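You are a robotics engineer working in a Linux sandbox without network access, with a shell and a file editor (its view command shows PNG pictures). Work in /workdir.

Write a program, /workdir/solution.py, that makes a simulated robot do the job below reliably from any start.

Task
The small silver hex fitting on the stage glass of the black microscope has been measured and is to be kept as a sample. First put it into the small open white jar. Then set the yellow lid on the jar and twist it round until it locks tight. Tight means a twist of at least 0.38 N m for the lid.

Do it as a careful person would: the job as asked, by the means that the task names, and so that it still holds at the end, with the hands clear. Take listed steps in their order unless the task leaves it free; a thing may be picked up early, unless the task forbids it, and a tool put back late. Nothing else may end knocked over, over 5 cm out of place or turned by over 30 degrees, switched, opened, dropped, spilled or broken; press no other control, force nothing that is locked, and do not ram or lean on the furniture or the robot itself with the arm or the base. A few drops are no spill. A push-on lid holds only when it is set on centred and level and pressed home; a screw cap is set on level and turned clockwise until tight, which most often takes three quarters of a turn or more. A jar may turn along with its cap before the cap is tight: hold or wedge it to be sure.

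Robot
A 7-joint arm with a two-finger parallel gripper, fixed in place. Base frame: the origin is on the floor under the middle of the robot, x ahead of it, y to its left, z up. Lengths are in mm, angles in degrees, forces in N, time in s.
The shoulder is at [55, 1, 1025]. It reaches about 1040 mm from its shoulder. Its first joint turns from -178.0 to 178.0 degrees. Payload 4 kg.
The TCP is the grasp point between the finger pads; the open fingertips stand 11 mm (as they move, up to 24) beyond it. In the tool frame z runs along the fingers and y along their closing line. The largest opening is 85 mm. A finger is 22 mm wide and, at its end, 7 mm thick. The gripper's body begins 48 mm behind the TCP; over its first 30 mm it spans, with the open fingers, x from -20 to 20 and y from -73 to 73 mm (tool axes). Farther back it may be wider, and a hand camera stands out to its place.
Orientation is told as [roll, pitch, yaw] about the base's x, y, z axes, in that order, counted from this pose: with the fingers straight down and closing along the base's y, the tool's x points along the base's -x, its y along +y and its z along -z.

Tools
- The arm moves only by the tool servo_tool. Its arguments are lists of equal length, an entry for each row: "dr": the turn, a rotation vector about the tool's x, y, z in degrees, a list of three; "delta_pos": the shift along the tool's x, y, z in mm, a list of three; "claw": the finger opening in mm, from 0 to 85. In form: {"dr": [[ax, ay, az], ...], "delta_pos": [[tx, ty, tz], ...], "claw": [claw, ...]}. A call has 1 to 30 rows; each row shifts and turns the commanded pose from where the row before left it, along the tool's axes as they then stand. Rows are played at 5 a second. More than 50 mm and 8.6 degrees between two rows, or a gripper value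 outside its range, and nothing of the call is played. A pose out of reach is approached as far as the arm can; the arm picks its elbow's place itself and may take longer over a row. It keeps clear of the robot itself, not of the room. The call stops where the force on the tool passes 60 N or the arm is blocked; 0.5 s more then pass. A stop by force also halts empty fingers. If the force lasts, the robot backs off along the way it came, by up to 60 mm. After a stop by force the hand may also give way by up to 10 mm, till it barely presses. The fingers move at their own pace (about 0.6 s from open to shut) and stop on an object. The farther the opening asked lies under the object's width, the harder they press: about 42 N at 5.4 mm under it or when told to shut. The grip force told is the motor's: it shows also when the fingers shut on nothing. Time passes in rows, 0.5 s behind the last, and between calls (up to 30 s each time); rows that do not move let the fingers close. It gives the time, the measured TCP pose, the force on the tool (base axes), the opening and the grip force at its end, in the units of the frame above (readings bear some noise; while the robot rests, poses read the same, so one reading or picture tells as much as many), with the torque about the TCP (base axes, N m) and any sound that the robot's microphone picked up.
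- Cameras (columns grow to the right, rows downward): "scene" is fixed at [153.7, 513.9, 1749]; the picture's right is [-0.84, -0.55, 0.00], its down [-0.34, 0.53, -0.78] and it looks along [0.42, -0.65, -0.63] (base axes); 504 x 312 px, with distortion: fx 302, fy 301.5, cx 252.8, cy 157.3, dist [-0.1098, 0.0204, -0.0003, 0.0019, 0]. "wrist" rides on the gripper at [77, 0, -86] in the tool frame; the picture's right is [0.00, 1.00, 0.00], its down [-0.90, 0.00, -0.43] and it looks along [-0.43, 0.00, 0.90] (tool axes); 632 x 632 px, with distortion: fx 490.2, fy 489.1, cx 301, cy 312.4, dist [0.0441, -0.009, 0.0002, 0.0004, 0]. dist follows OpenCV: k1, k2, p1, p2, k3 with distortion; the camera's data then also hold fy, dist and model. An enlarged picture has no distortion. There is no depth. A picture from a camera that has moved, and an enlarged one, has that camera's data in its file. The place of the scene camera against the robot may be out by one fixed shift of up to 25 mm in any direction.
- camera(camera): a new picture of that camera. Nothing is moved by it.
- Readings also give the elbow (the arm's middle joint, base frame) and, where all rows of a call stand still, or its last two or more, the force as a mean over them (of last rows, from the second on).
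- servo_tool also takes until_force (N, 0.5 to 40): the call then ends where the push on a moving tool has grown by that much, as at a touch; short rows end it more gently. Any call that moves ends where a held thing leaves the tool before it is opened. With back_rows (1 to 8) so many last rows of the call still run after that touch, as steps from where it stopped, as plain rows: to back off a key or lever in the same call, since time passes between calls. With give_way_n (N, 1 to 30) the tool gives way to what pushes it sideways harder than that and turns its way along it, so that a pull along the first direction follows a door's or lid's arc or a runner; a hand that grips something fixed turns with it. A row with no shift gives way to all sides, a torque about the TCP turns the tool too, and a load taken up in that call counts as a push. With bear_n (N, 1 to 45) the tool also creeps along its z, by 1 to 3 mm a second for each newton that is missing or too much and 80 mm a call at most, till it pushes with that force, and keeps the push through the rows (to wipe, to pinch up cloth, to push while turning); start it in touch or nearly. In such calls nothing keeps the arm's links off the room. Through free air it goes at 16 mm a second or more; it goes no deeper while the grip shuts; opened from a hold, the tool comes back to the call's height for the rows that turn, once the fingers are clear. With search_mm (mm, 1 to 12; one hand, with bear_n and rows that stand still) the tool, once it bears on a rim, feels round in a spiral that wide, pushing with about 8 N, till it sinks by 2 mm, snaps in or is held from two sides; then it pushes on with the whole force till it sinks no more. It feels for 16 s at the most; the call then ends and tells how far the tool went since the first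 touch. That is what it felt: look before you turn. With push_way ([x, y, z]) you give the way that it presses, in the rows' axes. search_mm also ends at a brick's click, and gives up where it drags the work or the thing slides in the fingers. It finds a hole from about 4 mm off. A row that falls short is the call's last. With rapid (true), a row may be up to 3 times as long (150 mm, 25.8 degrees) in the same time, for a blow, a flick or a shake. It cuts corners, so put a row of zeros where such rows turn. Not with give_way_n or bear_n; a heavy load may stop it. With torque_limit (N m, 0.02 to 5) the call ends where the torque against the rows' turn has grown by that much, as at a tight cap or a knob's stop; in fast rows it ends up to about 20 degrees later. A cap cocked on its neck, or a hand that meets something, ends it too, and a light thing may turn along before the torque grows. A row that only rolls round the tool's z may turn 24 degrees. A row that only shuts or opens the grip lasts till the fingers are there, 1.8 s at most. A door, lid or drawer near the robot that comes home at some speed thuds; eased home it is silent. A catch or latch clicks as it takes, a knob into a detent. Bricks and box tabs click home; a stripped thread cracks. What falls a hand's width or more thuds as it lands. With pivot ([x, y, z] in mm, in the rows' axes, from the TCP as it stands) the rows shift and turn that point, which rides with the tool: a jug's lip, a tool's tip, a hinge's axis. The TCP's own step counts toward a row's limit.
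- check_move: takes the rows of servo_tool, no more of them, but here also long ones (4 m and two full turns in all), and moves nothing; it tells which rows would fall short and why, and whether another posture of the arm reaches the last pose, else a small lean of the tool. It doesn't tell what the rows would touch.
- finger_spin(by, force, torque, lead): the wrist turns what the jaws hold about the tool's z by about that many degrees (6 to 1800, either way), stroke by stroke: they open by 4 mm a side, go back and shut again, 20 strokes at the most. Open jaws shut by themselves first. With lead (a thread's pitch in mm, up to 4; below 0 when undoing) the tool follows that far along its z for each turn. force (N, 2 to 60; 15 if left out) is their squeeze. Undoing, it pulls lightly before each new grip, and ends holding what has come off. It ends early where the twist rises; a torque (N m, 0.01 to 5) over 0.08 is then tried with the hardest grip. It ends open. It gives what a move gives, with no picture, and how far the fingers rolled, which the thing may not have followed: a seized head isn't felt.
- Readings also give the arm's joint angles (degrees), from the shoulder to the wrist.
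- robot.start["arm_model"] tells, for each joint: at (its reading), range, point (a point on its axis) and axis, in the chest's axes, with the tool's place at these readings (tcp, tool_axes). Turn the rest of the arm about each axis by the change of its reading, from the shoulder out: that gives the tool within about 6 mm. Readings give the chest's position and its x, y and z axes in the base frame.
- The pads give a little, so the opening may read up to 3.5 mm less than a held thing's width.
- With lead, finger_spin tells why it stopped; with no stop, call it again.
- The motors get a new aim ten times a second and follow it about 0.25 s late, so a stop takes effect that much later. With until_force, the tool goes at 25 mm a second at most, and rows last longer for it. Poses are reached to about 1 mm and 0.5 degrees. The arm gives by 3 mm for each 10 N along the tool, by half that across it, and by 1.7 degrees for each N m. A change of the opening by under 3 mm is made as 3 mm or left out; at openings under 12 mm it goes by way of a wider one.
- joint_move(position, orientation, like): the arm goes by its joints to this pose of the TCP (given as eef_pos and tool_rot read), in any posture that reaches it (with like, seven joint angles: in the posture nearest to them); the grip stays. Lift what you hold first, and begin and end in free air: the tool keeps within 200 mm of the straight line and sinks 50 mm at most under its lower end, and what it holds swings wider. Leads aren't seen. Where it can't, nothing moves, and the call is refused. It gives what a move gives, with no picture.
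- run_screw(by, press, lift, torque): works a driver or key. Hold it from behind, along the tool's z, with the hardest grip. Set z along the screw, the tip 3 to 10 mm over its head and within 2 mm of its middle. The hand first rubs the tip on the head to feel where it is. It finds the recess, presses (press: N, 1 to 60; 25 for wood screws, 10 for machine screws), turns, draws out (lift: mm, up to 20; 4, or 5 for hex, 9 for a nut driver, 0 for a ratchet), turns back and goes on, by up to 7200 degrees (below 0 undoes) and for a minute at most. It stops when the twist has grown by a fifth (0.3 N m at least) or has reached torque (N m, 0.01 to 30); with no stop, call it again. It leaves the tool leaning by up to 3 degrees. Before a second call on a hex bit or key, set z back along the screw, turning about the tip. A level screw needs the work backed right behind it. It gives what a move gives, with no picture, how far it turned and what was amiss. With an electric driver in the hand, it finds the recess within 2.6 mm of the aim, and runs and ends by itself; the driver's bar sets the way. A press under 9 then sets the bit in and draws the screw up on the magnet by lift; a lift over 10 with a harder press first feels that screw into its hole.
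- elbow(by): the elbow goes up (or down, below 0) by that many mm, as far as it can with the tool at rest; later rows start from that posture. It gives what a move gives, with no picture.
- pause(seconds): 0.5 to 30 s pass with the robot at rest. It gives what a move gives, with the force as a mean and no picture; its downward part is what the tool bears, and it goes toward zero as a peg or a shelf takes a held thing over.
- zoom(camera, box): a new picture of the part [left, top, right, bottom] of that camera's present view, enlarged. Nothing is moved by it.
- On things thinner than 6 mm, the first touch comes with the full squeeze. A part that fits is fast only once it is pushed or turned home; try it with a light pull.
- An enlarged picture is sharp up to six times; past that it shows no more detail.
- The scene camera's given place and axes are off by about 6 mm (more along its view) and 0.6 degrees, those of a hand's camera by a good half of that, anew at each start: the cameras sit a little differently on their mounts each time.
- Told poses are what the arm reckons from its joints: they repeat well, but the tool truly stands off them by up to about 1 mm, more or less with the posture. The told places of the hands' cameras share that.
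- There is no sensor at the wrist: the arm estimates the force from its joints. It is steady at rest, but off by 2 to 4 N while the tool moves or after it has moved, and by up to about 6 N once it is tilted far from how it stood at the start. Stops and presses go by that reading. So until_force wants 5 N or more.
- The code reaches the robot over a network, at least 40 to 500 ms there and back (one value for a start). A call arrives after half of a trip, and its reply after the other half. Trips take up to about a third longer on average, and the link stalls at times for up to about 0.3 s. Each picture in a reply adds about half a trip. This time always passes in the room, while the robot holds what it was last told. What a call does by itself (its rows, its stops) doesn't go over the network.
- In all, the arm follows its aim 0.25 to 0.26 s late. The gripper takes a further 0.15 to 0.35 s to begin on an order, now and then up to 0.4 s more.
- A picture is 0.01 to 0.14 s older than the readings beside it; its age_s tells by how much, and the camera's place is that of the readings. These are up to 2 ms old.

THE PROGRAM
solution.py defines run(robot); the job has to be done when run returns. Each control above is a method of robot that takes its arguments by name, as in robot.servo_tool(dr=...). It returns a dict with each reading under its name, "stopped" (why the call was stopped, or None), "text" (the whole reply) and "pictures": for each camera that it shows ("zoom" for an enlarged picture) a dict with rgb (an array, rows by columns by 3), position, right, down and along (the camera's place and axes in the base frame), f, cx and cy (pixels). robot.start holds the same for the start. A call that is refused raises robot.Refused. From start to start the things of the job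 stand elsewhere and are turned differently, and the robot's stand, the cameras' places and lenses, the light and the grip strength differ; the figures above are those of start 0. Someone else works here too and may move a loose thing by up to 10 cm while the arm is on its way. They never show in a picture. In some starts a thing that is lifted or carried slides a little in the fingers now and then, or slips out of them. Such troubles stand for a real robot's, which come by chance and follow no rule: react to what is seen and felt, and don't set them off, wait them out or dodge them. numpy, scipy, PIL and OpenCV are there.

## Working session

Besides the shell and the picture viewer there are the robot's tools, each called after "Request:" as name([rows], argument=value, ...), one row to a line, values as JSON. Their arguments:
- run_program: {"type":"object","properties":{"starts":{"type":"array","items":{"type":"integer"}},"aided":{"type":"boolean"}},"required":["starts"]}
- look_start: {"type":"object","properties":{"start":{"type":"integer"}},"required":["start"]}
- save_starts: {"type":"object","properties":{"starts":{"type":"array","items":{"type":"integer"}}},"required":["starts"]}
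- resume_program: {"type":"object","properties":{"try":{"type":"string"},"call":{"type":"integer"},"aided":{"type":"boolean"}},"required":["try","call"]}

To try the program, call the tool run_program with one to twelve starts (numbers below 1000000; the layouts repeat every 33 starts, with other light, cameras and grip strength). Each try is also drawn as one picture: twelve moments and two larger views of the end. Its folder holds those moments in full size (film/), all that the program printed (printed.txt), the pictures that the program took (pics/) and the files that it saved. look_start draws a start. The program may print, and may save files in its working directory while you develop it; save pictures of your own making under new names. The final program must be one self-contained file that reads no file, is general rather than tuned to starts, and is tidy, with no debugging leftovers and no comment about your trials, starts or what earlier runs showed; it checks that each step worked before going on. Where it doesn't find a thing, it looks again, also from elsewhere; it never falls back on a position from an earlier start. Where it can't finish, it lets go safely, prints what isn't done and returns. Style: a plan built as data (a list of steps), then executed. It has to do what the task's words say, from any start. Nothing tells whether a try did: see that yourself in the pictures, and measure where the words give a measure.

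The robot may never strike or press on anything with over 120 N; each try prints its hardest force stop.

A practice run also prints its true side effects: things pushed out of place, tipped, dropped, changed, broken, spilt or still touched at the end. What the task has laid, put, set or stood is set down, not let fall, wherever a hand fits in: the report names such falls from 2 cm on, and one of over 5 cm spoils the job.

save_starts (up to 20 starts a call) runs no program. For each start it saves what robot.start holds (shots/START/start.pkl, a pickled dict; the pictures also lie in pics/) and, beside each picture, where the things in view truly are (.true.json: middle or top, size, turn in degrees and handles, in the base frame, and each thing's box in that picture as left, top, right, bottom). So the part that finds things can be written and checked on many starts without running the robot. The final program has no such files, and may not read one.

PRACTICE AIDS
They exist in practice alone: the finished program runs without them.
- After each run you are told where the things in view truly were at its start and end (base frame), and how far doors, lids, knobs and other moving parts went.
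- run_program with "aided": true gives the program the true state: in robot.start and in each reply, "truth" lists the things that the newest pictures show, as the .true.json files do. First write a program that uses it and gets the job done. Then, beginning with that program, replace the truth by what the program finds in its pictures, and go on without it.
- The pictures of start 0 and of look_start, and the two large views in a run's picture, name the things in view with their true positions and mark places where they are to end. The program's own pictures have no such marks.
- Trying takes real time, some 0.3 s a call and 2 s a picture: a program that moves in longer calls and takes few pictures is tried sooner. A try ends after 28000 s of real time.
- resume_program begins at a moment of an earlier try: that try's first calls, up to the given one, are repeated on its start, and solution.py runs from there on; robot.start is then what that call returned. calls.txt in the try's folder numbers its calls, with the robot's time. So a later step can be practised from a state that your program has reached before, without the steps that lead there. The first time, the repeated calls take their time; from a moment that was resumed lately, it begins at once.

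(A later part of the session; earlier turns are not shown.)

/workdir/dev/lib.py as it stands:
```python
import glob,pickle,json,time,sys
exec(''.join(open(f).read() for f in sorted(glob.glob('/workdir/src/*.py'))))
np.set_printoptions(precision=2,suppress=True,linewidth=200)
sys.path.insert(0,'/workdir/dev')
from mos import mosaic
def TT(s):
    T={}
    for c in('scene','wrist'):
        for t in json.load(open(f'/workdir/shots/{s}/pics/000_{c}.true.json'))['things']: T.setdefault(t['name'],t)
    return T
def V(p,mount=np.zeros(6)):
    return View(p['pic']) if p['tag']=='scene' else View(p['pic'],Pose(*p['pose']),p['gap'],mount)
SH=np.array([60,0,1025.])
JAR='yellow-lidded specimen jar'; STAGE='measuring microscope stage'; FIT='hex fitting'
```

View /workdir/dev/s342.png

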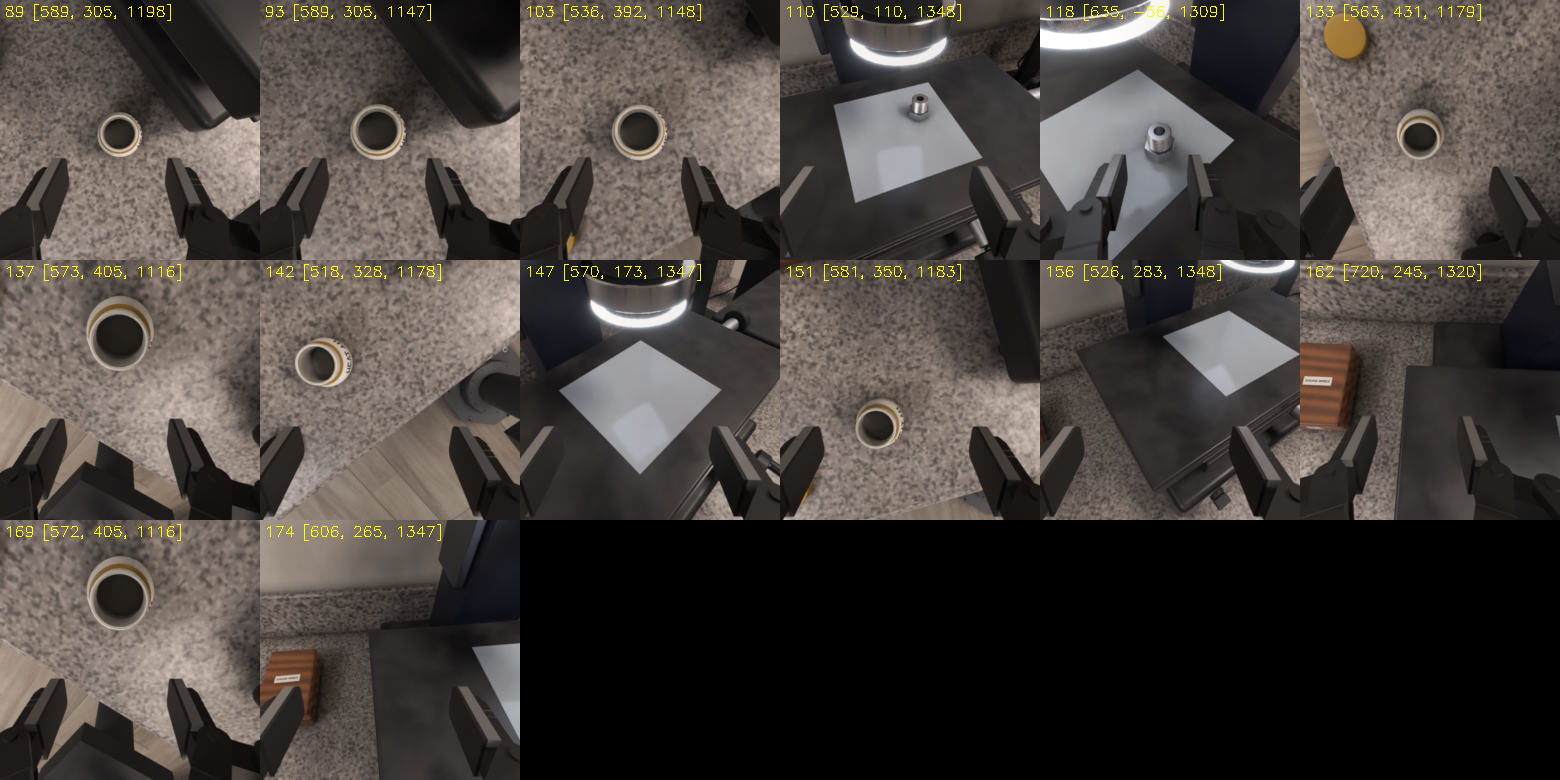

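View /workdir/runs/104_start342/film/04_204s.png

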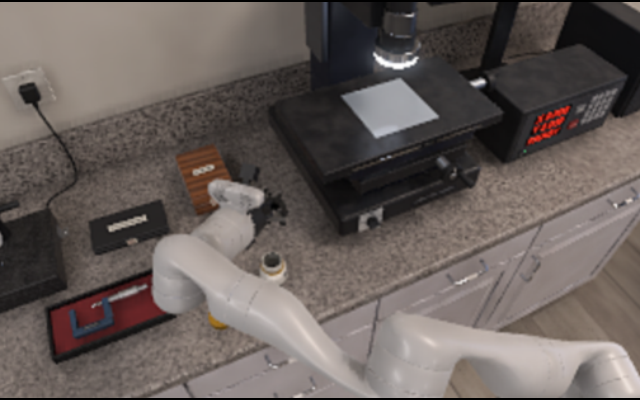

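```bash
cd /workdir && sed -n 1,291p src/a_geom.py
```

```text
"""Put the hex fitting from the microscope's stage glass into the jar and screw the yellow lid on tight.

Lengths are in mm, angles in degrees and forces in N. Everything is found with the cameras. One hand cannot
hold the jar and turn the lid, so for the last twist the jar is wedged between the counter and the front of
the microscope's base, and afterwards it is put back where it stood.
"""
import contextlib
import functools
import itertools
from collections import Counter, namedtuple

import cv2
import numpy as np
from scipy.ndimage import gaussian_filter, map_coordinates
from scipy.optimize import least_squares
from scipy.sparse.csgraph import dijkstra
from scipy.spatial.transform import Rotation

# The workplace and the things, heights above the floor.
COUNTER_Z = 914.0
CLUTTER_Z = COUNTER_Z + 65        # nothing loose on the counter is taller
GLASS_Z, GLASS_HALF = 1140.0, 75.0
BASE_FRONT = -140.0               # from the lens axis to the front of the microscope's base
COUNTER_EDGE = -264.0             # from the lens axis to the counter's front edge
JAR_R, JAR_H, MOUTH_R = 28.0, 58.0, 18.0
RIM_Z = COUNTER_Z + JAR_H
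JAR_REST = 96.0                   # about the tilt of the jar when it lies on its side
LID_R, LID_H, CAPPED_Z = 23.5, 15.0, COUNTER_Z + 62
HEX_R, HEX_H, STUB_R, BORE_R, FITTING_H = 15.0, 11.7, 9.8, 4.7, 30.0
RESTS = {0: FITTING_H / 2, 99: 12.2, 180: FITTING_H / 2}      # how the fitting can rest: tilt, height of its middle

# Where to look for things, in the microscope's frame.
COUNTER_SPOTS = [(-110, 400), (-110, 620), (-140, 260), (90, 420), (-140, 820)]
FITTING_SPOTS = [(0, 0), (-110, 300), (-20, 140), (-200, 80), (-110, 480), (60, 290), (-200, -130)]

# The robot.
MAST, MAST_R = (-50.0, 185.0), 36.0           # the post behind the arm
ARM_R = 80.0
CAMERA, CAMERA_AIM = np.array([77.0, 0.0, -86.0]), np.array([-0.43, 0.0, 0.90])
FINGERTIP = 23.6                  # beyond the TCP when the fingers are shut
GIVE = 0.4                        # about how far the arm gives, mm for each N

# How things are handled.
FITTING_GRIP = 13.0               # from the fitting's middle to where it is taken
FITTING_TILTS = (45, 52, 58, 62, 66, 70, 73)  # of the hand that takes it; the flat ones reach under the lens
FILLING_SIGHT = (90.0, 40.0)      # from so far behind and above, it is brought to the jar's mouth
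HOVER = 5.0                       # how far a thing is lifted straight up before it is drawn away
CAP_GRIP_Z = COUNTER_Z + 69
JAR_GRIP_Z, LIFT = COUNTER_Z + 56.5, 12.0
JAR_TILTS = (30, 70, 50, 40, 60)  # of the hand that carries the jar; the flat ones reach under the stage
BEFORE_BASE, BESIDE_BASE = 180.0, 220.0
WEDGE_Y, LANE_X = 42.0, -206.0    # between the dial and the feed screw, and the free way there
BARE = (0.0, 420.0)               # up to here no cases lie beside the microscope
THREAD, THREAD_PUSH = 400.0, 14.0             # a turn and a push that run the lid down its thread
EDGE_SIDE = 48.0                  # where the fingers bear on the lid's edge, from straight opposite the base
EDGE_SLOPE = 35.0                 # how their tips slope there
EDGE_FORCE = np.array([-28.0, 9.5, 41.0])     # on the hand while it wedges the jar so, in the microscope's frame
EDGE_WAY = (-2.5, 10.0)           # between where and where they stay on the edge, along its tangent there
EDGE_STROKES = (8.0, 5.0)         # by which they drive it along
TIGHT = 0.38                      # N m
ATTEMPTS, VAIN_SEARCHES = 12, 4               # so many of one step, and so many in all, before giving up

# The microscope and its surroundings in its own frame: x toward the wall, y to the left.
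BOXES = np.array([
    (-118, 118, -210, 210, 1080, 1140),       # stage
    (-124, 124, -124, 124, 1005, 1080),       # cross slide
    (-140, 295, -178, 178, 914, 1008),        # base
    (-216, -118, -92, -34, 1032, 1092),       # feed screw
    (-168, -137, 96, 126, 963, 993),          # lamp dial
    (35, 155, -48, 48, 1310, 1900),           # head
    (148, 285, -75, 75, 1005, 1900),          # column
    (-150, 330, -900, -215, 914, 1200),       # readout
    (60, 330, -900, -150, 1200, 1900),        # monitor
    (300, 900, -2000, 2000, 0, 3000),         # wall
], float)
POSTS = [(42.0, 1260.0, 1293.0), (35.0, 1290.0, 1900.0)]     # ring light and lens: radius, bottom, top

UP = np.array([0.0, 0.0, 1.0])
TOOL_AT_ZERO = np.diag([-1.0, 1.0, -1.0])
Pose = namedtuple("Pose", "p R")
Hold = namedtuple("Hold", "name gap hand thing")


class Setback(Exception):
    """A step did not work this time."""


def unit(v):
    return np.asarray(v, float) / np.linalg.norm(v)


def wrap(degrees, period=360.0):
    return (degrees + period / 2) % period - period / 2


def toward(heading):
    return np.array([np.cos(np.radians(heading)), np.sin(np.radians(heading)), 0.0])


def bearing(v):
    return float(np.degrees(np.arctan2(v[1], v[0])))


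def angle(cosine):
    return float(np.degrees(np.arccos(np.clip(cosine, -1, 1))))


def at(p, z):
    return np.array([p[0], p[1], z], float)


def at_level(places, z):
    flat = places.reshape(-1, 2)
    return np.column_stack([flat, np.full(len(flat), z)])


def apart(p, q):
    return float(np.hypot(p[0] - q[0], p[1] - q[1]))


def turned(degrees):
    """The matrix of a rotation vector."""
    return Rotation.from_rotvec(degrees, degrees=True).as_matrix()


def turn_between(R0, R1):
    """The rotation vector from R0 to R1 in the axes of R0."""
    return Rotation.from_matrix(R0.T @ R1).as_rotvec(degrees=True)


def tool(heading, tilt=0.0):
    """Tool axes with the fingers raised by tilt toward the heading, closing level, the camera on top."""
    ahead, s, c = toward(heading), np.sin(np.radians(tilt)), np.cos(np.radians(tilt))
    x, z = ahead * c + UP * s, ahead * s - UP * c
    return np.column_stack([x, np.cross(z, x), z])


def heading_of(R):
    return bearing(np.cross(UP, R[:, 1]))


def tilt_of(R):
    return angle(-R[2, 2])


def shifted(pose, by):
    return Pose(pose.p + by, pose.R)


def is_near(a, b, distance, degrees):
    return np.linalg.norm(a.p - b.p) < distance and np.linalg.norm(turn_between(a.R, b.R)) < degrees


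def between(a, b, step, degrees):
    """Evenly spaced poses on the straight way from a (left out) to b."""
    turn = turn_between(a.R, b.R)
    n = int(max(1, np.ceil(np.linalg.norm(b.p - a.p) / step), np.ceil(np.linalg.norm(turn) / degrees)))
    return [Pose(a.p + (b.p - a.p) * k / n, a.R @ turned(turn * k / n)) for k in range(1, n + 1)]


def moved_with(hand, then, thing):
    """Where a thing is that lay so when the hand, which has held it since, was at the pose then."""
    turn = hand.R @ then.R.T
    return Pose(hand.p + turn @ (thing.p - then.p), turn @ thing.R)


def standing(hand, thing, place):
    """The pose of the hand that stands the thing in it at this place: upright, or on its head if it is so now."""
    turn = Rotation.align_vectors([UP if thing.R[2, 2] > -0.7 else -UP], [thing.R[:, 2]])[0].as_matrix()
    return Pose(place + turn @ (hand.p - thing.p), turn @ hand.R)


def spun(pose, place, degrees, axis=UP):
    """The pose, turned about this axis through this place."""
    turn = turned(axis * degrees)
    return Pose(place + turn @ (pose.p - place), turn @ pose.R)


def grid(centre, spans, steps):
    axes = [c + np.arange(-span, span + step / 2, step) for c, span, step in zip(centre, spans, steps)]
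    return np.stack(np.meshgrid(*axes, indexing="ij"), -1)


def circle(radius, n=48):
    a = np.linspace(0, 2 * np.pi, n, endpoint=False)
    return radius * np.column_stack([np.cos(a), np.sin(a), np.zeros(n)])


def cheapest_chain(costs, passable):
    """The cheapest chain of passable links from the first node to the last, without the first; or None."""
    passable = functools.cache(passable)
    while True:
        _, before = dijkstra(costs, indices=0, return_predecessors=True)
        chain = [len(costs) - 1]
        while before[chain[0]] >= 0:
            chain.insert(0, before[chain[0]])
        if len(chain) == 1:
            return None
        links = list(zip(chain, chain[1:]))
        blocked = next((link for link in links[-1:] + links if not passable(*link)), None)
        if blocked is None:
            return chain[1:]
        costs[blocked] = np.inf


def cheapest_picks(costs, changes):
    """One column for each row of costs, so that these and the costs of changing column are least; or None."""
    totals = [costs[0]]
    for row in costs[1:]:
        totals.append((totals[-1][:, None] + changes).min(0) + row)
    picks = [totals[-1].argmin()]
    for total in totals[-2::-1]:
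        picks.insert(0, (total + changes[:, picks[0]]).argmin())
    return picks if np.isfinite(totals[-1].min()) else None


def box_edges(*spans):
    axes = [np.linspace(lo, hi, int(abs(hi - lo) / 12) + 2) for lo, hi in spans]
    return [p for p in itertools.product(*axes) if sum(v in span for v, span in zip(p, spans)) >= 2]


def finger_parts(opening):
    """Points on the edges of each finger's pad and links, in the tool frame."""
    half, tip = opening / 2, 24 - opening ** 2 / 560
    parts = [((-11, 11), (half, half + 9), (tip - 40, tip)),
             ((-14, 14), (half + 3, half + 26), (tip - 62, tip - 36)),
             ((-18, 18), (half / 2 + 12, half / 2 + 52), (-80, tip - 62))]
    return [np.array(box_edges(*part)) * (1, side, 1) for part in parts for side in (-1, 1)]


@functools.cache
def hand_points(opening):
    """Points on the outside of the hand, its camera and the wrist, in the tool frame; with no opening, no fingers."""
    camera = [(x, y, z) for x, z in ((77, -115), (88, -109), (99, -103), (93, -93), (87, -84), (66, -95))
              for y in (-14, 0, 14)]
    housings = box_edges((-55, -32), (-20, 20), (-122, -85)) + box_edges((35, 81), (-51, 51), (-167, -140))
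    wrist = [circle(38 if z > -250 else 48, 16) + z * UP for z in range(-350, -70, 25)]
    return np.vstack([camera, housings] + wrist + (finger_parts(opening) if opening else []))


class Site:
    """The microscope's frame and the room that it leaves."""

    def __init__(self, centre, yaw):
        self.origin, self.yaw, self.axes = at(centre, 0), yaw, turned(UP * yaw)

    def local(self, points):
        return (points - self.origin) @ self.axes

    def point(self, x, y, z):
        return self.origin + self.axes @ (x, y, z)

    def below(self, point):
        """The place on the stage or the counter under a point."""
        x, y, z = self.local(point)
        return at(point, GLASS_Z if abs(x) < BOXES[0, 1] and abs(y) < BOXES[0, 3] and z > GLASS_Z - 5 else COUNTER_Z)

    def distance(self, points):
        """How far each point is from the microscope and the mast."""
        p = self.local(points)
        out = np.maximum(BOXES[:, 0::2] - p[..., None, :], p[..., None, :] - BOXES[:, 1::2])
        gaps = [np.linalg.norm(np.maximum(out, 0), axis=-1).min(-1),
                np.linalg.norm(points[..., :2] - MAST, axis=-1) - MAST_R]
        r, z = np.hypot(p[..., 0], p[..., 1]), p[..., 2]
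        gaps += [np.hypot(np.maximum(r - radius, 0), z - np.clip(z, lo, hi)) for radius, lo, hi in POSTS]
        return np.min(gaps, axis=0)

    def hazard(self, points):
        """From 0 to 1, how readily a small thing that falls from each point would bounce off the counter."""
        x, y, z = np.moveaxis(self.local(points), -1, 0)
        margins = np.minimum(BOXES[0, 1] - abs(x), BOXES[0, 3] - abs(y)), x - COUNTER_EDGE
        return np.exp(-sum(np.maximum(margin, 0) / (10 + 0.2 * np.maximum(z - level, 0))
                           for margin, level in zip(margins, (GLASS_Z, COUNTER_Z))))

    def open_places(self, near, reach, eye):
        """Places round near, on the stage or the counter as that is, where a small thing shows from this eye."""
        places = at_level(grid(near[:2], (reach, reach), (4, 4)), near[2])
        x, y, _ = self.local(places).T
        places = places[(abs(x) < BOXES[0, 1] - 8) & (abs(y) < BOXES[0, 3] - 8) if near[2] >= GLASS_Z
                        else x > COUNTER_EDGE + 15]
        gaps = self.distance(np.linspace(places + UP * 15, eye, 16))
        return places[(gaps[0] > 12) & (gaps.min(0) > 4)]

    def clearance(self, poses, opening, floor=0.0, things=()):
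        """A row each for the microscope, a floor and these loose things: its gap to the hand at each pose."""
        points = np.array([pose.p + hand_points(opening) @ pose.R.T for pose in poses])
        gaps = [self.distance(points), points[..., 2] - floor]
        for thing in things:
            beside = np.linalg.norm((points - thing)[..., :2], axis=-1) - JAR_R
            gaps.append(np.hypot(np.maximum(beside, 0), np.maximum(points[..., 2] - thing[2] - 6, 0)))
        return np.min(gaps, axis=2)
```

```bash
cd /workdir && grep -l "held thing left\|slipped" runs/*/printed.txt | tail -40 | while read f; do echo "$f: $(grep -h 'held thing left\|slipped' $f | cut -c1-90 | tr '\n' '|') => $(tail -1 $f | cut -c1-50)"; done; cat dev/mock.py | head -120
```

```text
runs/091_start132/printed.txt: wedge the jar: the arm did not get there (stopped in row 7: the held thing left the tool; | => The fitting is in the jar and the lid is tight.
runs/091_start146/printed.txt: put the fitting into the jar: the arm did not get there (stopped in row 3: the held thing | => The fitting is in the jar and the lid is tight.
runs/091_start155/printed.txt: put the fitting into the jar: the arm did not get there (stopped in row 17: the held thing|take the fitting: the arm did not get there (stopped in row 3: the held thing left the too| => The fitting is in the jar and the lid is tight.
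runs/092_start144/printed.txt: put the fitting into the jar: the arm did not get there (stopped in row 22: the held thing|shift the fitting to where it can be taken: the arm did not get there (stopped in row 8: t|shift the fitting to where it can be taken: the arm did not get there (stopped in row 7: t|take the fitting: the arm did not get there (stopped in row 3: the held thing left the too| => The fitting is in the jar and the lid is tight.
runs/093_start144/printed.txt: 0.0 [540.5, 310.3, 966.1] stopped in row 1: the held thing left the tool; the commanded po| => 0.0 [544.3, 306.2, 958.5] stopped in row 6: the fo
runs/094_start144/printed.txt: put the fitting into the jar: the arm did not get there (stopped in row 22: the held thing|put the fitting into the jar: the arm did not get there (stopped in row 19: the held thing| => Not done: find the fitting; shift the fitting to w
runs/095_start179/printed.txt: set the lid on the jar: the arm did not get there (stopped in row 5: the held thing left t| => The fitting is in the jar and the lid is tight.
runs/095_start188/printed.txt: make room round the jar: the arm did not get there (stopped in row 8: the held thing left |put the fitting into the jar: the arm did not get there (stopped in row 9: the held thing |shift the fitting to where it can be taken: the arm did not get there (stopped in row 3: t| => The fitting is in the jar and the lid is tight.
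runs/098_start227/printed.txt: make room round the jar: the arm did not get there (stopped in row 8: the held thing left | => The fitting is in the jar and the lid is tight.
runs/099_start243/printed.txt: put the fitting into the jar: the arm did not get there (stopped in row 23: the held thing| => Not done: find the fitting; shift the fitting to w
runs/099_start248/printed.txt: put the fitting into the jar: the arm did not get there (stopped in row 5: the held thing | => The fitting is in the jar and the lid is tight.
runs/099_start254/printed.txt: wedge the jar: the arm did not get there (stopped in row 6: the held thing left the tool; | => The fitting is in the jar and the lid is tight.
runs/099_start257/printed.txt: put the fitting into the jar: the arm did not get there (stopped in row 10: the held thing| => The fitting is in the jar and the lid is tight.
runs/099_start259/printed.txt: take the fitting: the arm did not get there (stopped in row 3: the held thing left the too|take the fitting: the arm did not get there (stopped in row 3: the held thing left the too|take the fitting: the arm did not get there (stopped in row 3: the held thing left the too| => The fitting is in the jar and the lid is tight.
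runs/100_start265/printed.txt: make room round the jar: the jar has slipped from the fingers| => The fitting is in the jar and the lid is tight.
runs/100_start273/printed.txt: make room round the jar: the arm did not get there (stopped in row 6: the held thing left | => The fitting is in the jar and the lid is tight.
runs/100_start277/printed.txt: put the fitting into the jar: the arm did not get there (stopped in row 6: the held thing |take the fitting: the arm did not get there (stopped in row 3: the held thing left the too| => The fitting is in the jar and the lid is tight.
runs/102_start297/printed.txt: put the fitting into the jar: the arm did not get there (stopped in row 10: the held thing|take the fitting: the arm did not get there (stopped in row 3: the held thing left the too| => Not done: find the fitting; shift the fitting to w
runs/102_start299/printed.txt: make room round the jar: the arm did not get there (stopped in row 11: the held thing left| => Not done: find the jar; find the lid; make room ro
runs/102_start300/printed.txt: put the fitting into the jar: the arm did not get there (stopped in row 5: the held thing |put the fitting into the jar: the arm did not get there (stopped in row 8: the held thing |put the fitting into the jar: the arm did not get there (stopped in row 4: the held thing |take the fitting: the arm did not get there (stopped in row 3: the held thing left the too|take the fitting: the arm did not get there (stopped in row 3: the held thing left the too| => The fitting is in the jar and the lid is tight.
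runs/102_start306/printed.txt: put the fitting into the jar: the arm did not get there (stopped in row 16: the held thing|put the fitting into the jar: the arm did not get there (stopped in row 5: the held thing |put the fitting into the jar: the arm did not get there (stopped in row 22: the held thing| => Not done: find the jar; find the lid; make room ro
runs/102_start309/printed.txt: put the fitting into the jar: the arm did not get there (stopped in row 7: the held thing | => Not done: wedge the jar; twist the lid tight; put 
runs/102_start311/printed.txt: take the fitting: the arm did not get there (stopped in row 3: the held thing left the too| => The fitting is in the jar and the lid is tight.
runs/104_start342/printed.txt: put the fitting into the jar: the arm did not get there (stopped in row 19: the held thing| => Not done: shift the fitting to where it can be tak
runs/104_start344/printed.txt: wedge the jar: the jar has slipped from the fingers| => The fitting is in the jar and the lid is tight.
# mock.py [starts] [seed]: the plan on a kinematic stand-in; tells setbacks and the least clearances
exec(open('/workdir/dev/lib.py').read())
import io,traceback
from multiprocessing import Pool
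SITES=pickle.load(open('/workdir/dev/sites2.pkl','rb'))
LAY=pickle.load(open('/workdir/dev/layouts.pkl','rb'))
GRAY=np.full((632,632,3),100,np.uint8)
class Refused(Exception): pass
class World:
    Refused=Refused
    def __init__(w,s,seed):
        w.start=dict(pickle.load(open(f'/workdir/shots/{s}/start.pkl','rb'))); w.K=Kinematics(w.start)
        w.site=Site(*SITES[s]); w.rng=np.random.default_rng(seed*100+s); w.seed=seed
        w.th={'jar':Pose(at(LAY[s]['jar'],RIM_Z),np.eye(3)),'lid':Pose(at(LAY[s]['lid'],COUNTER_Z+7.5),np.eye(3)),'fitting':Pose(at(LAY[s]['fit'],GLASS_Z+15),np.eye(3))}
        w.home=w.th['jar'].p; w.filled=w.capped=False; w.held=None; w.gap=85.; w.q=np.array(w.start['joint angles'],float); w.pose=w.K.pose(w.q)
        w.low=(999,''); w.link=(999,''); w.short=[]; w.n=0; w.moved=None; w.first=True
        w.event=w.rng.integers(25,130) if 0<seed<100 else -1; w.drop=100<=seed<300; w.topple=300<=seed<400; w.drift=seed>=400; w.lying=False
    def reaches(w,pose):
        q=w.K.posture(pose); return q[3]>12 and np.all(q>w.K.limits[:,0])and np.all(q<w.K.limits[:,1])
    def where(w): return next(f.name for f in traceback.extract_stack()[::-1] if f.name in vars(Job) and f.name!='grasp_fitting')
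    def visit(w,pose,q=None,free=False):
        if w.held: w.th[w.held]=moved_with(pose,w.pose,w.th[w.held])
        w.pose=pose; w.q=w.K.posture(pose) if q is None else q
        if w.first: return
        c=w.site.clearance([pose],max(1,round(w.gap/5)*5),COUNTER_Z-6).min()
        if c<w.low[0]: w.low=(round(c),w.where())
        P=w.K.links(w.q); c=w.site.distance(P).min()-65; P=P[5:]
        over=w.site.local(P)[:,0]>COUNTER_EDGE-60
        if over.any(): c=min(c,(P[over,2]-65-CLUTTER_Z).min()+30)
        if c<w.link[0]: w.link=(round(c),w.where())
        if not w.reaches(pose) and w.where() not in w.short: w.short.append(w.where())
    def reply(w,stopped=None):
        w.n+=1
        if w.n>=w.event>0 and not w.moved: w.shove()
        return {'eef_pos':w.pose.p.tolist(),'tool_rot':Rotation.from_matrix(w.pose.R@TOOL_AT_ZERO).as_euler('xyz',degrees=True).tolist(),'joint angles':w.q.tolist(),'wrist_force':[0,0,0],'ft_torque':[0,0,0],'finger_gap':w.gap,'stopped':stopped}
    def shove(w):
        name=w.rng.choice(['jar','jar','lid','fitting'])
        if name==w.held or name=='lid' and w.capped or name=='fitting' and w.filled or np.linalg.norm(w.th[name].p-w.pose.p)<130: return
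        p=w.th[name].p+toward(w.rng.uniform(0,360))*w.rng.uniform(40,100); x,y,z=w.site.local(p)
        if name=='fitting':
            if z>1000 and (abs(x)>100 or abs(y)>190): return
        elif x<COUNTER_EDGE+30 or x>60 or y>480 or w.site.distance(at(p,950))<30 or any(apart(p,t.p)<60 for k,t in w.th.items() if k!=name and k!='fitting' and not w.capped): return
        w.th[name]=Pose(p,w.th[name].R); w.moved=f'{name}->{x:.0f},{y:.0f}'
        if name=='jar': w.home=None
    def blocked(w,pose):
        if not w.held: return w.gap<5 and w.capped and (pose.p+pose.R[:,2]*FINGERTIP)[2]<CAPPED_Z-1.5
        t=moved_with(pose,w.pose,w.th[w.held]).p
        if w.held=='jar' and w.lying: return t[2]<COUNTER_Z+(27 if is_lying(moved_with(pose,w.pose,w.th['jar'])) else 29)
        if w.held=='jar': x,y,_=w.site.local(t); return t[2]<RIM_Z-.5 or y<170 and x>BASE_FRONT-JAR_R+.5
        if w.held=='lid': return t[2]<(970 if apart(t,w.th['jar'].p)<5 else COUNTER_Z+7)
        return t[2]<w.site.below(t)[2]+(12 if is_lying(w.th['fitting']) else 15)
    def servo_tool(w,dr,delta_pos,claw,until_force=None,**kw):
        for r,d in zip(dr,delta_pos):
            assert np.linalg.norm(d)<=50 and (np.linalg.norm(r)<=8.6 or np.linalg.norm(r[:2])<.1 and abs(r[2])<=24)
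            pose=Pose(w.pose.p+w.pose.R@d,w.pose.R@turned(r))
            if until_force and w.blocked(pose): return w.reply('touch')
            w.visit(pose)
            if w.topple and w.held=='jar' and w.where()=='carry_jar' and w.rng.random()<.03:
                for _ in range(200):
                    h=w.rng.uniform(0,360); p=at(w.th['jar'].p+toward(h)*45,COUNTER_Z+27); x,y,z=w.site.local(p)
                    if x>COUNTER_EDGE+25 and w.site.distance(p+toward(h)*np.array([[-20],[0],[20]])).min()>28 and (w.capped or apart(p,w.th['lid'].p)>60): break
                w.topple=False; w.lying=True; w.th['jar']=Pose(p,turned(UP*h)@turned((0,96,0))); w.held=None; w.gap=0; w.moved=f'topple {x:.0f},{y:.0f} h{wrap(h-w.site.yaw):.0f}'
                return w.reply('left the tool')
            if w.drop and w.held=='fitting' and w.where()=='bottle_fitting' and w.rng.random()<.12:
                w.drop=False; t=w.th['fitting'].p
                for _ in range(200):
                    p=w.site.below(t+at(w.rng.normal(0,40,2),0)); x,y,z=w.site.local(p)
                    if w.seed>=200: p=at(w.th['jar'].p+toward(w.rng.uniform(0,360))*w.rng.uniform(42,62),COUNTER_Z); x,y,z=w.site.local(p)
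                    if x>COUNTER_EDGE+15 and w.site.distance(p+UP*16)>15 and min(apart(p,w.th[k].p) for k in ('jar','lid'))>41: break
                tilt=w.rng.choice([0,99,99,99,180]); w.th['fitting']=Pose(p+UP*RESTS[tilt],turned(UP*w.rng.uniform(0,360))@turned((0,tilt,0))@turned(UP*30))
                w.held=None; w.gap=0; w.moved=f'drop {x:.0f},{y:.0f},{z:.0f} t{tilt} h{wrap(bearing(w.th["fitting"].R[:,2])-w.site.yaw):.0f}'
                return w.reply('left the tool')
        c=claw[-1]
        if w.held and c>w.gap:
            t=w.th[w.held].p
            if w.held=='fitting' and apart(t,w.th['jar'].p)<5: w.filled=True
            if w.held=='fitting' and not w.filled: f=w.th['fitting']; tl=min(RESTS,key=lambda k:abs(k-angle(f.R[2,2]))); w.th['fitting']=Pose(w.site.below(t)+UP*RESTS[tl],turned(UP*bearing(f.R[:,2]+f.R[:,0]/99))@turned((0,tl,0))@turned(UP*30))
            if w.held=='lid' and apart(t,w.th['jar'].p)<5: w.capped=True
            if w.held=='jar' and is_lying(w.th['jar']): w.th['jar']=Pose(at(t,COUNTER_Z+27),w.th['jar'].R)
            elif w.held=='jar': assert w.th['jar'].R[2,2]>.95; w.lying=False; w.th['jar']=Pose(at(t,RIM_Z),np.eye(3))
            w.held=None
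        if not w.held:
            old,w.gap=w.gap,c
            for name,width,off in (('jar',55 if w.lying else 47 if w.capped else 41,-6*w.lying),('lid',47,0),('fitting',20,6)):
                if name=='lid' and w.capped or name=='fitting' and w.filled: continue
                if c<width<old and np.linalg.norm(w.th[name].p+w.th[name].R[:,2]*off-w.pose.p-w.pose.R[:,2]*15)<(22 if off else 9): w.held,w.gap=name,width
        return w.reply()
    def joint_move(w,position,orientation,like):
        if np.linalg.norm(w.K.links(np.array(like))[:,:2]-MAST,axis=1).min()<112: raise Refused('mast')
        for q in np.linspace(w.q,like,15): w.visit(w.K.pose(q),q)
        w.visit(Pose(np.array(position),Rotation.from_euler('xyz',orientation,degrees=True).as_matrix()@TOOL_AT_ZERO)); w.first=False
        return w.reply()
    def check_move(w,dr,delta_pos,claw):
        pose=w.pose
        for r,d in zip(dr,delta_pos):
            pose=Pose(pose.p+pose.R@d,pose.R@turned(r))
            if not w.K.reaches(pose): return {'would fall short':1}
        return {}
    def camera(w,camera):
        R=w.pose.R; a=R@unit(CAMERA_AIM)
        return {'pictures':{'wrist':dict(rgb=GRAY,position=w.pose.p+R@CAMERA,right=R[:,1],down=np.cross(a,R[:,1]),along=a,f=490,cx=301,cy=312)}}
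    def sees(w,view,p,r,least=.5):
        P=p+circle(r,12); ok=np.isfinite(view.sample(view.light,P))&((P-view.position)@view.axes[:,2]>0)
        ok&=(w.site.distance(np.linspace(P+UP*3,view.position,40)).min(0)>0)
        if r==5:
            Q=np.linspace(p+circle(14,12),view.position,60); d=np.linalg.norm((Q-w.th['jar'].p)[...,:2],axis=-1)
            if (((d<JAR_R)&(Q[...,2]<RIM_Z-18))|((d<21)&(Q[...,2]<RIM_Z))).any(0).mean()>.15: return False
        return ok.mean()>=least
def one(a):
    s,seed=a; w=World(s,seed); G=globals()
    def near(p,q,reach): return np.abs(p-q)[:2].max()<reach+4
    G['find_glass']=lambda v,sh: w.site if w.sees(v,at(w.site.origin,GLASS_Z),75,.8) else None
    G['fit_glass']=lambda *a: None
    G['mount_error']=lambda vs,c: np.zeros(6) if len(vs)>2 else None
    G['find_jar']=lambda v,n,r: w.th['jar'].p if not w.capped and not w.lying and near(w.th['jar'].p,n,r) and w.sees(v,w.th['jar'].p,20,.4) else None
    def lid(v,n,r,top):
        p=at(w.th['jar'].p,CAPPED_Z-7.5) if w.capped else w.th['lid'].p
        return p if not (w.capped and w.lying) and abs(p[2]+7.5-top)<5 and near(p,n,r) and w.sees(v,p,20) else None
    G['find_lid']=lid
    G['find_fitting']=lambda v,n,r,*a: w.th['fitting'] if not w.filled and abs(w.th['fitting'].p[2]-15-n[2])<5 and near(w.th['fitting'].p,n,r) and w.sees(v,w.th['fitting'].p+UP*5,5) else None
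```

```bash
cd /workdir && grep -c "did not shut on the jar" runs/09[5-9]_*/printed.txt runs/10*_*/printed.txt | grep -v ":0"; for s in 331 335 342; do ls runs/104_start$s/pics | grep wrist.png | tr '\n' ' ' | sed 's/_wrist.png//g' | cut -c1-200; echo; done; cat dev/sheet.py; python dev/sheet.py 104_start342 dev/s342.png 60 104 260
```

```text
runs/099_start237/printed.txt:1
runs/099_start263/printed.txt:1
runs/100_start295/printed.txt:1
runs/102_start309/printed.txt:1
runs/104_start331/printed.txt:1
runs/104_start335/printed.txt:1
runs/104_start342/printed.txt:1
000 005 009 013 016 020 026 030 034 038 043 047 058 063 067 078 085 090 101 105 109 118 121 129 160 163 179 185 202 205 221 224 240 245 248 259 

000 005 008 013 016 020 023 028 035 039 051 056 060 072 079 084 093 097 100 103 107 117 120 128 159 162 177 183 199 202 218 235 238 256 259 262 275 

000 005 009 013 017 021 025 029 032 036 040 044 047 051 055 059 064 069 073 084 089 093 103 110 118 133 137 142 147 151 156 162 169 174 180 186 191 195 200 203 209 215 218 222 226 230 234 239 244 249 

import sys, glob, cv2, numpy as np, json
run, out = sys.argv[1], sys.argv[2]
files = sorted(glob.glob(f'runs/{run}/pics/*_wrist.png'))
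lo, hi = (int(sys.argv[3]), int(sys.argv[4])) if len(sys.argv) > 3 else (0, 9999)
size = int(sys.argv[5]) if len(sys.argv) > 5 else 320
tiles = []
for f in files:
    n = int(f.split('/')[-1].split('_')[0])
    if lo <= n <= hi:
        im = cv2.resize(cv2.imread(f), (size, size), interpolation=cv2.INTER_AREA)
        j = json.load(open(f[:-4] + '.json'))
        cv2.putText(im, f"{n} {np.round(j['position']).astype(int).tolist()}", (4, 16), 0, 0.5, (0, 255, 255), 1)
        tiles.append(im)
cols = 1600 // size
while len(tiles) % cols: tiles.append(np.zeros_like(tiles[0]))
cv2.imwrite(out, np.vstack([np.hstack(tiles[i:i + cols]) for i in range(0, len(tiles), cols)]))
```

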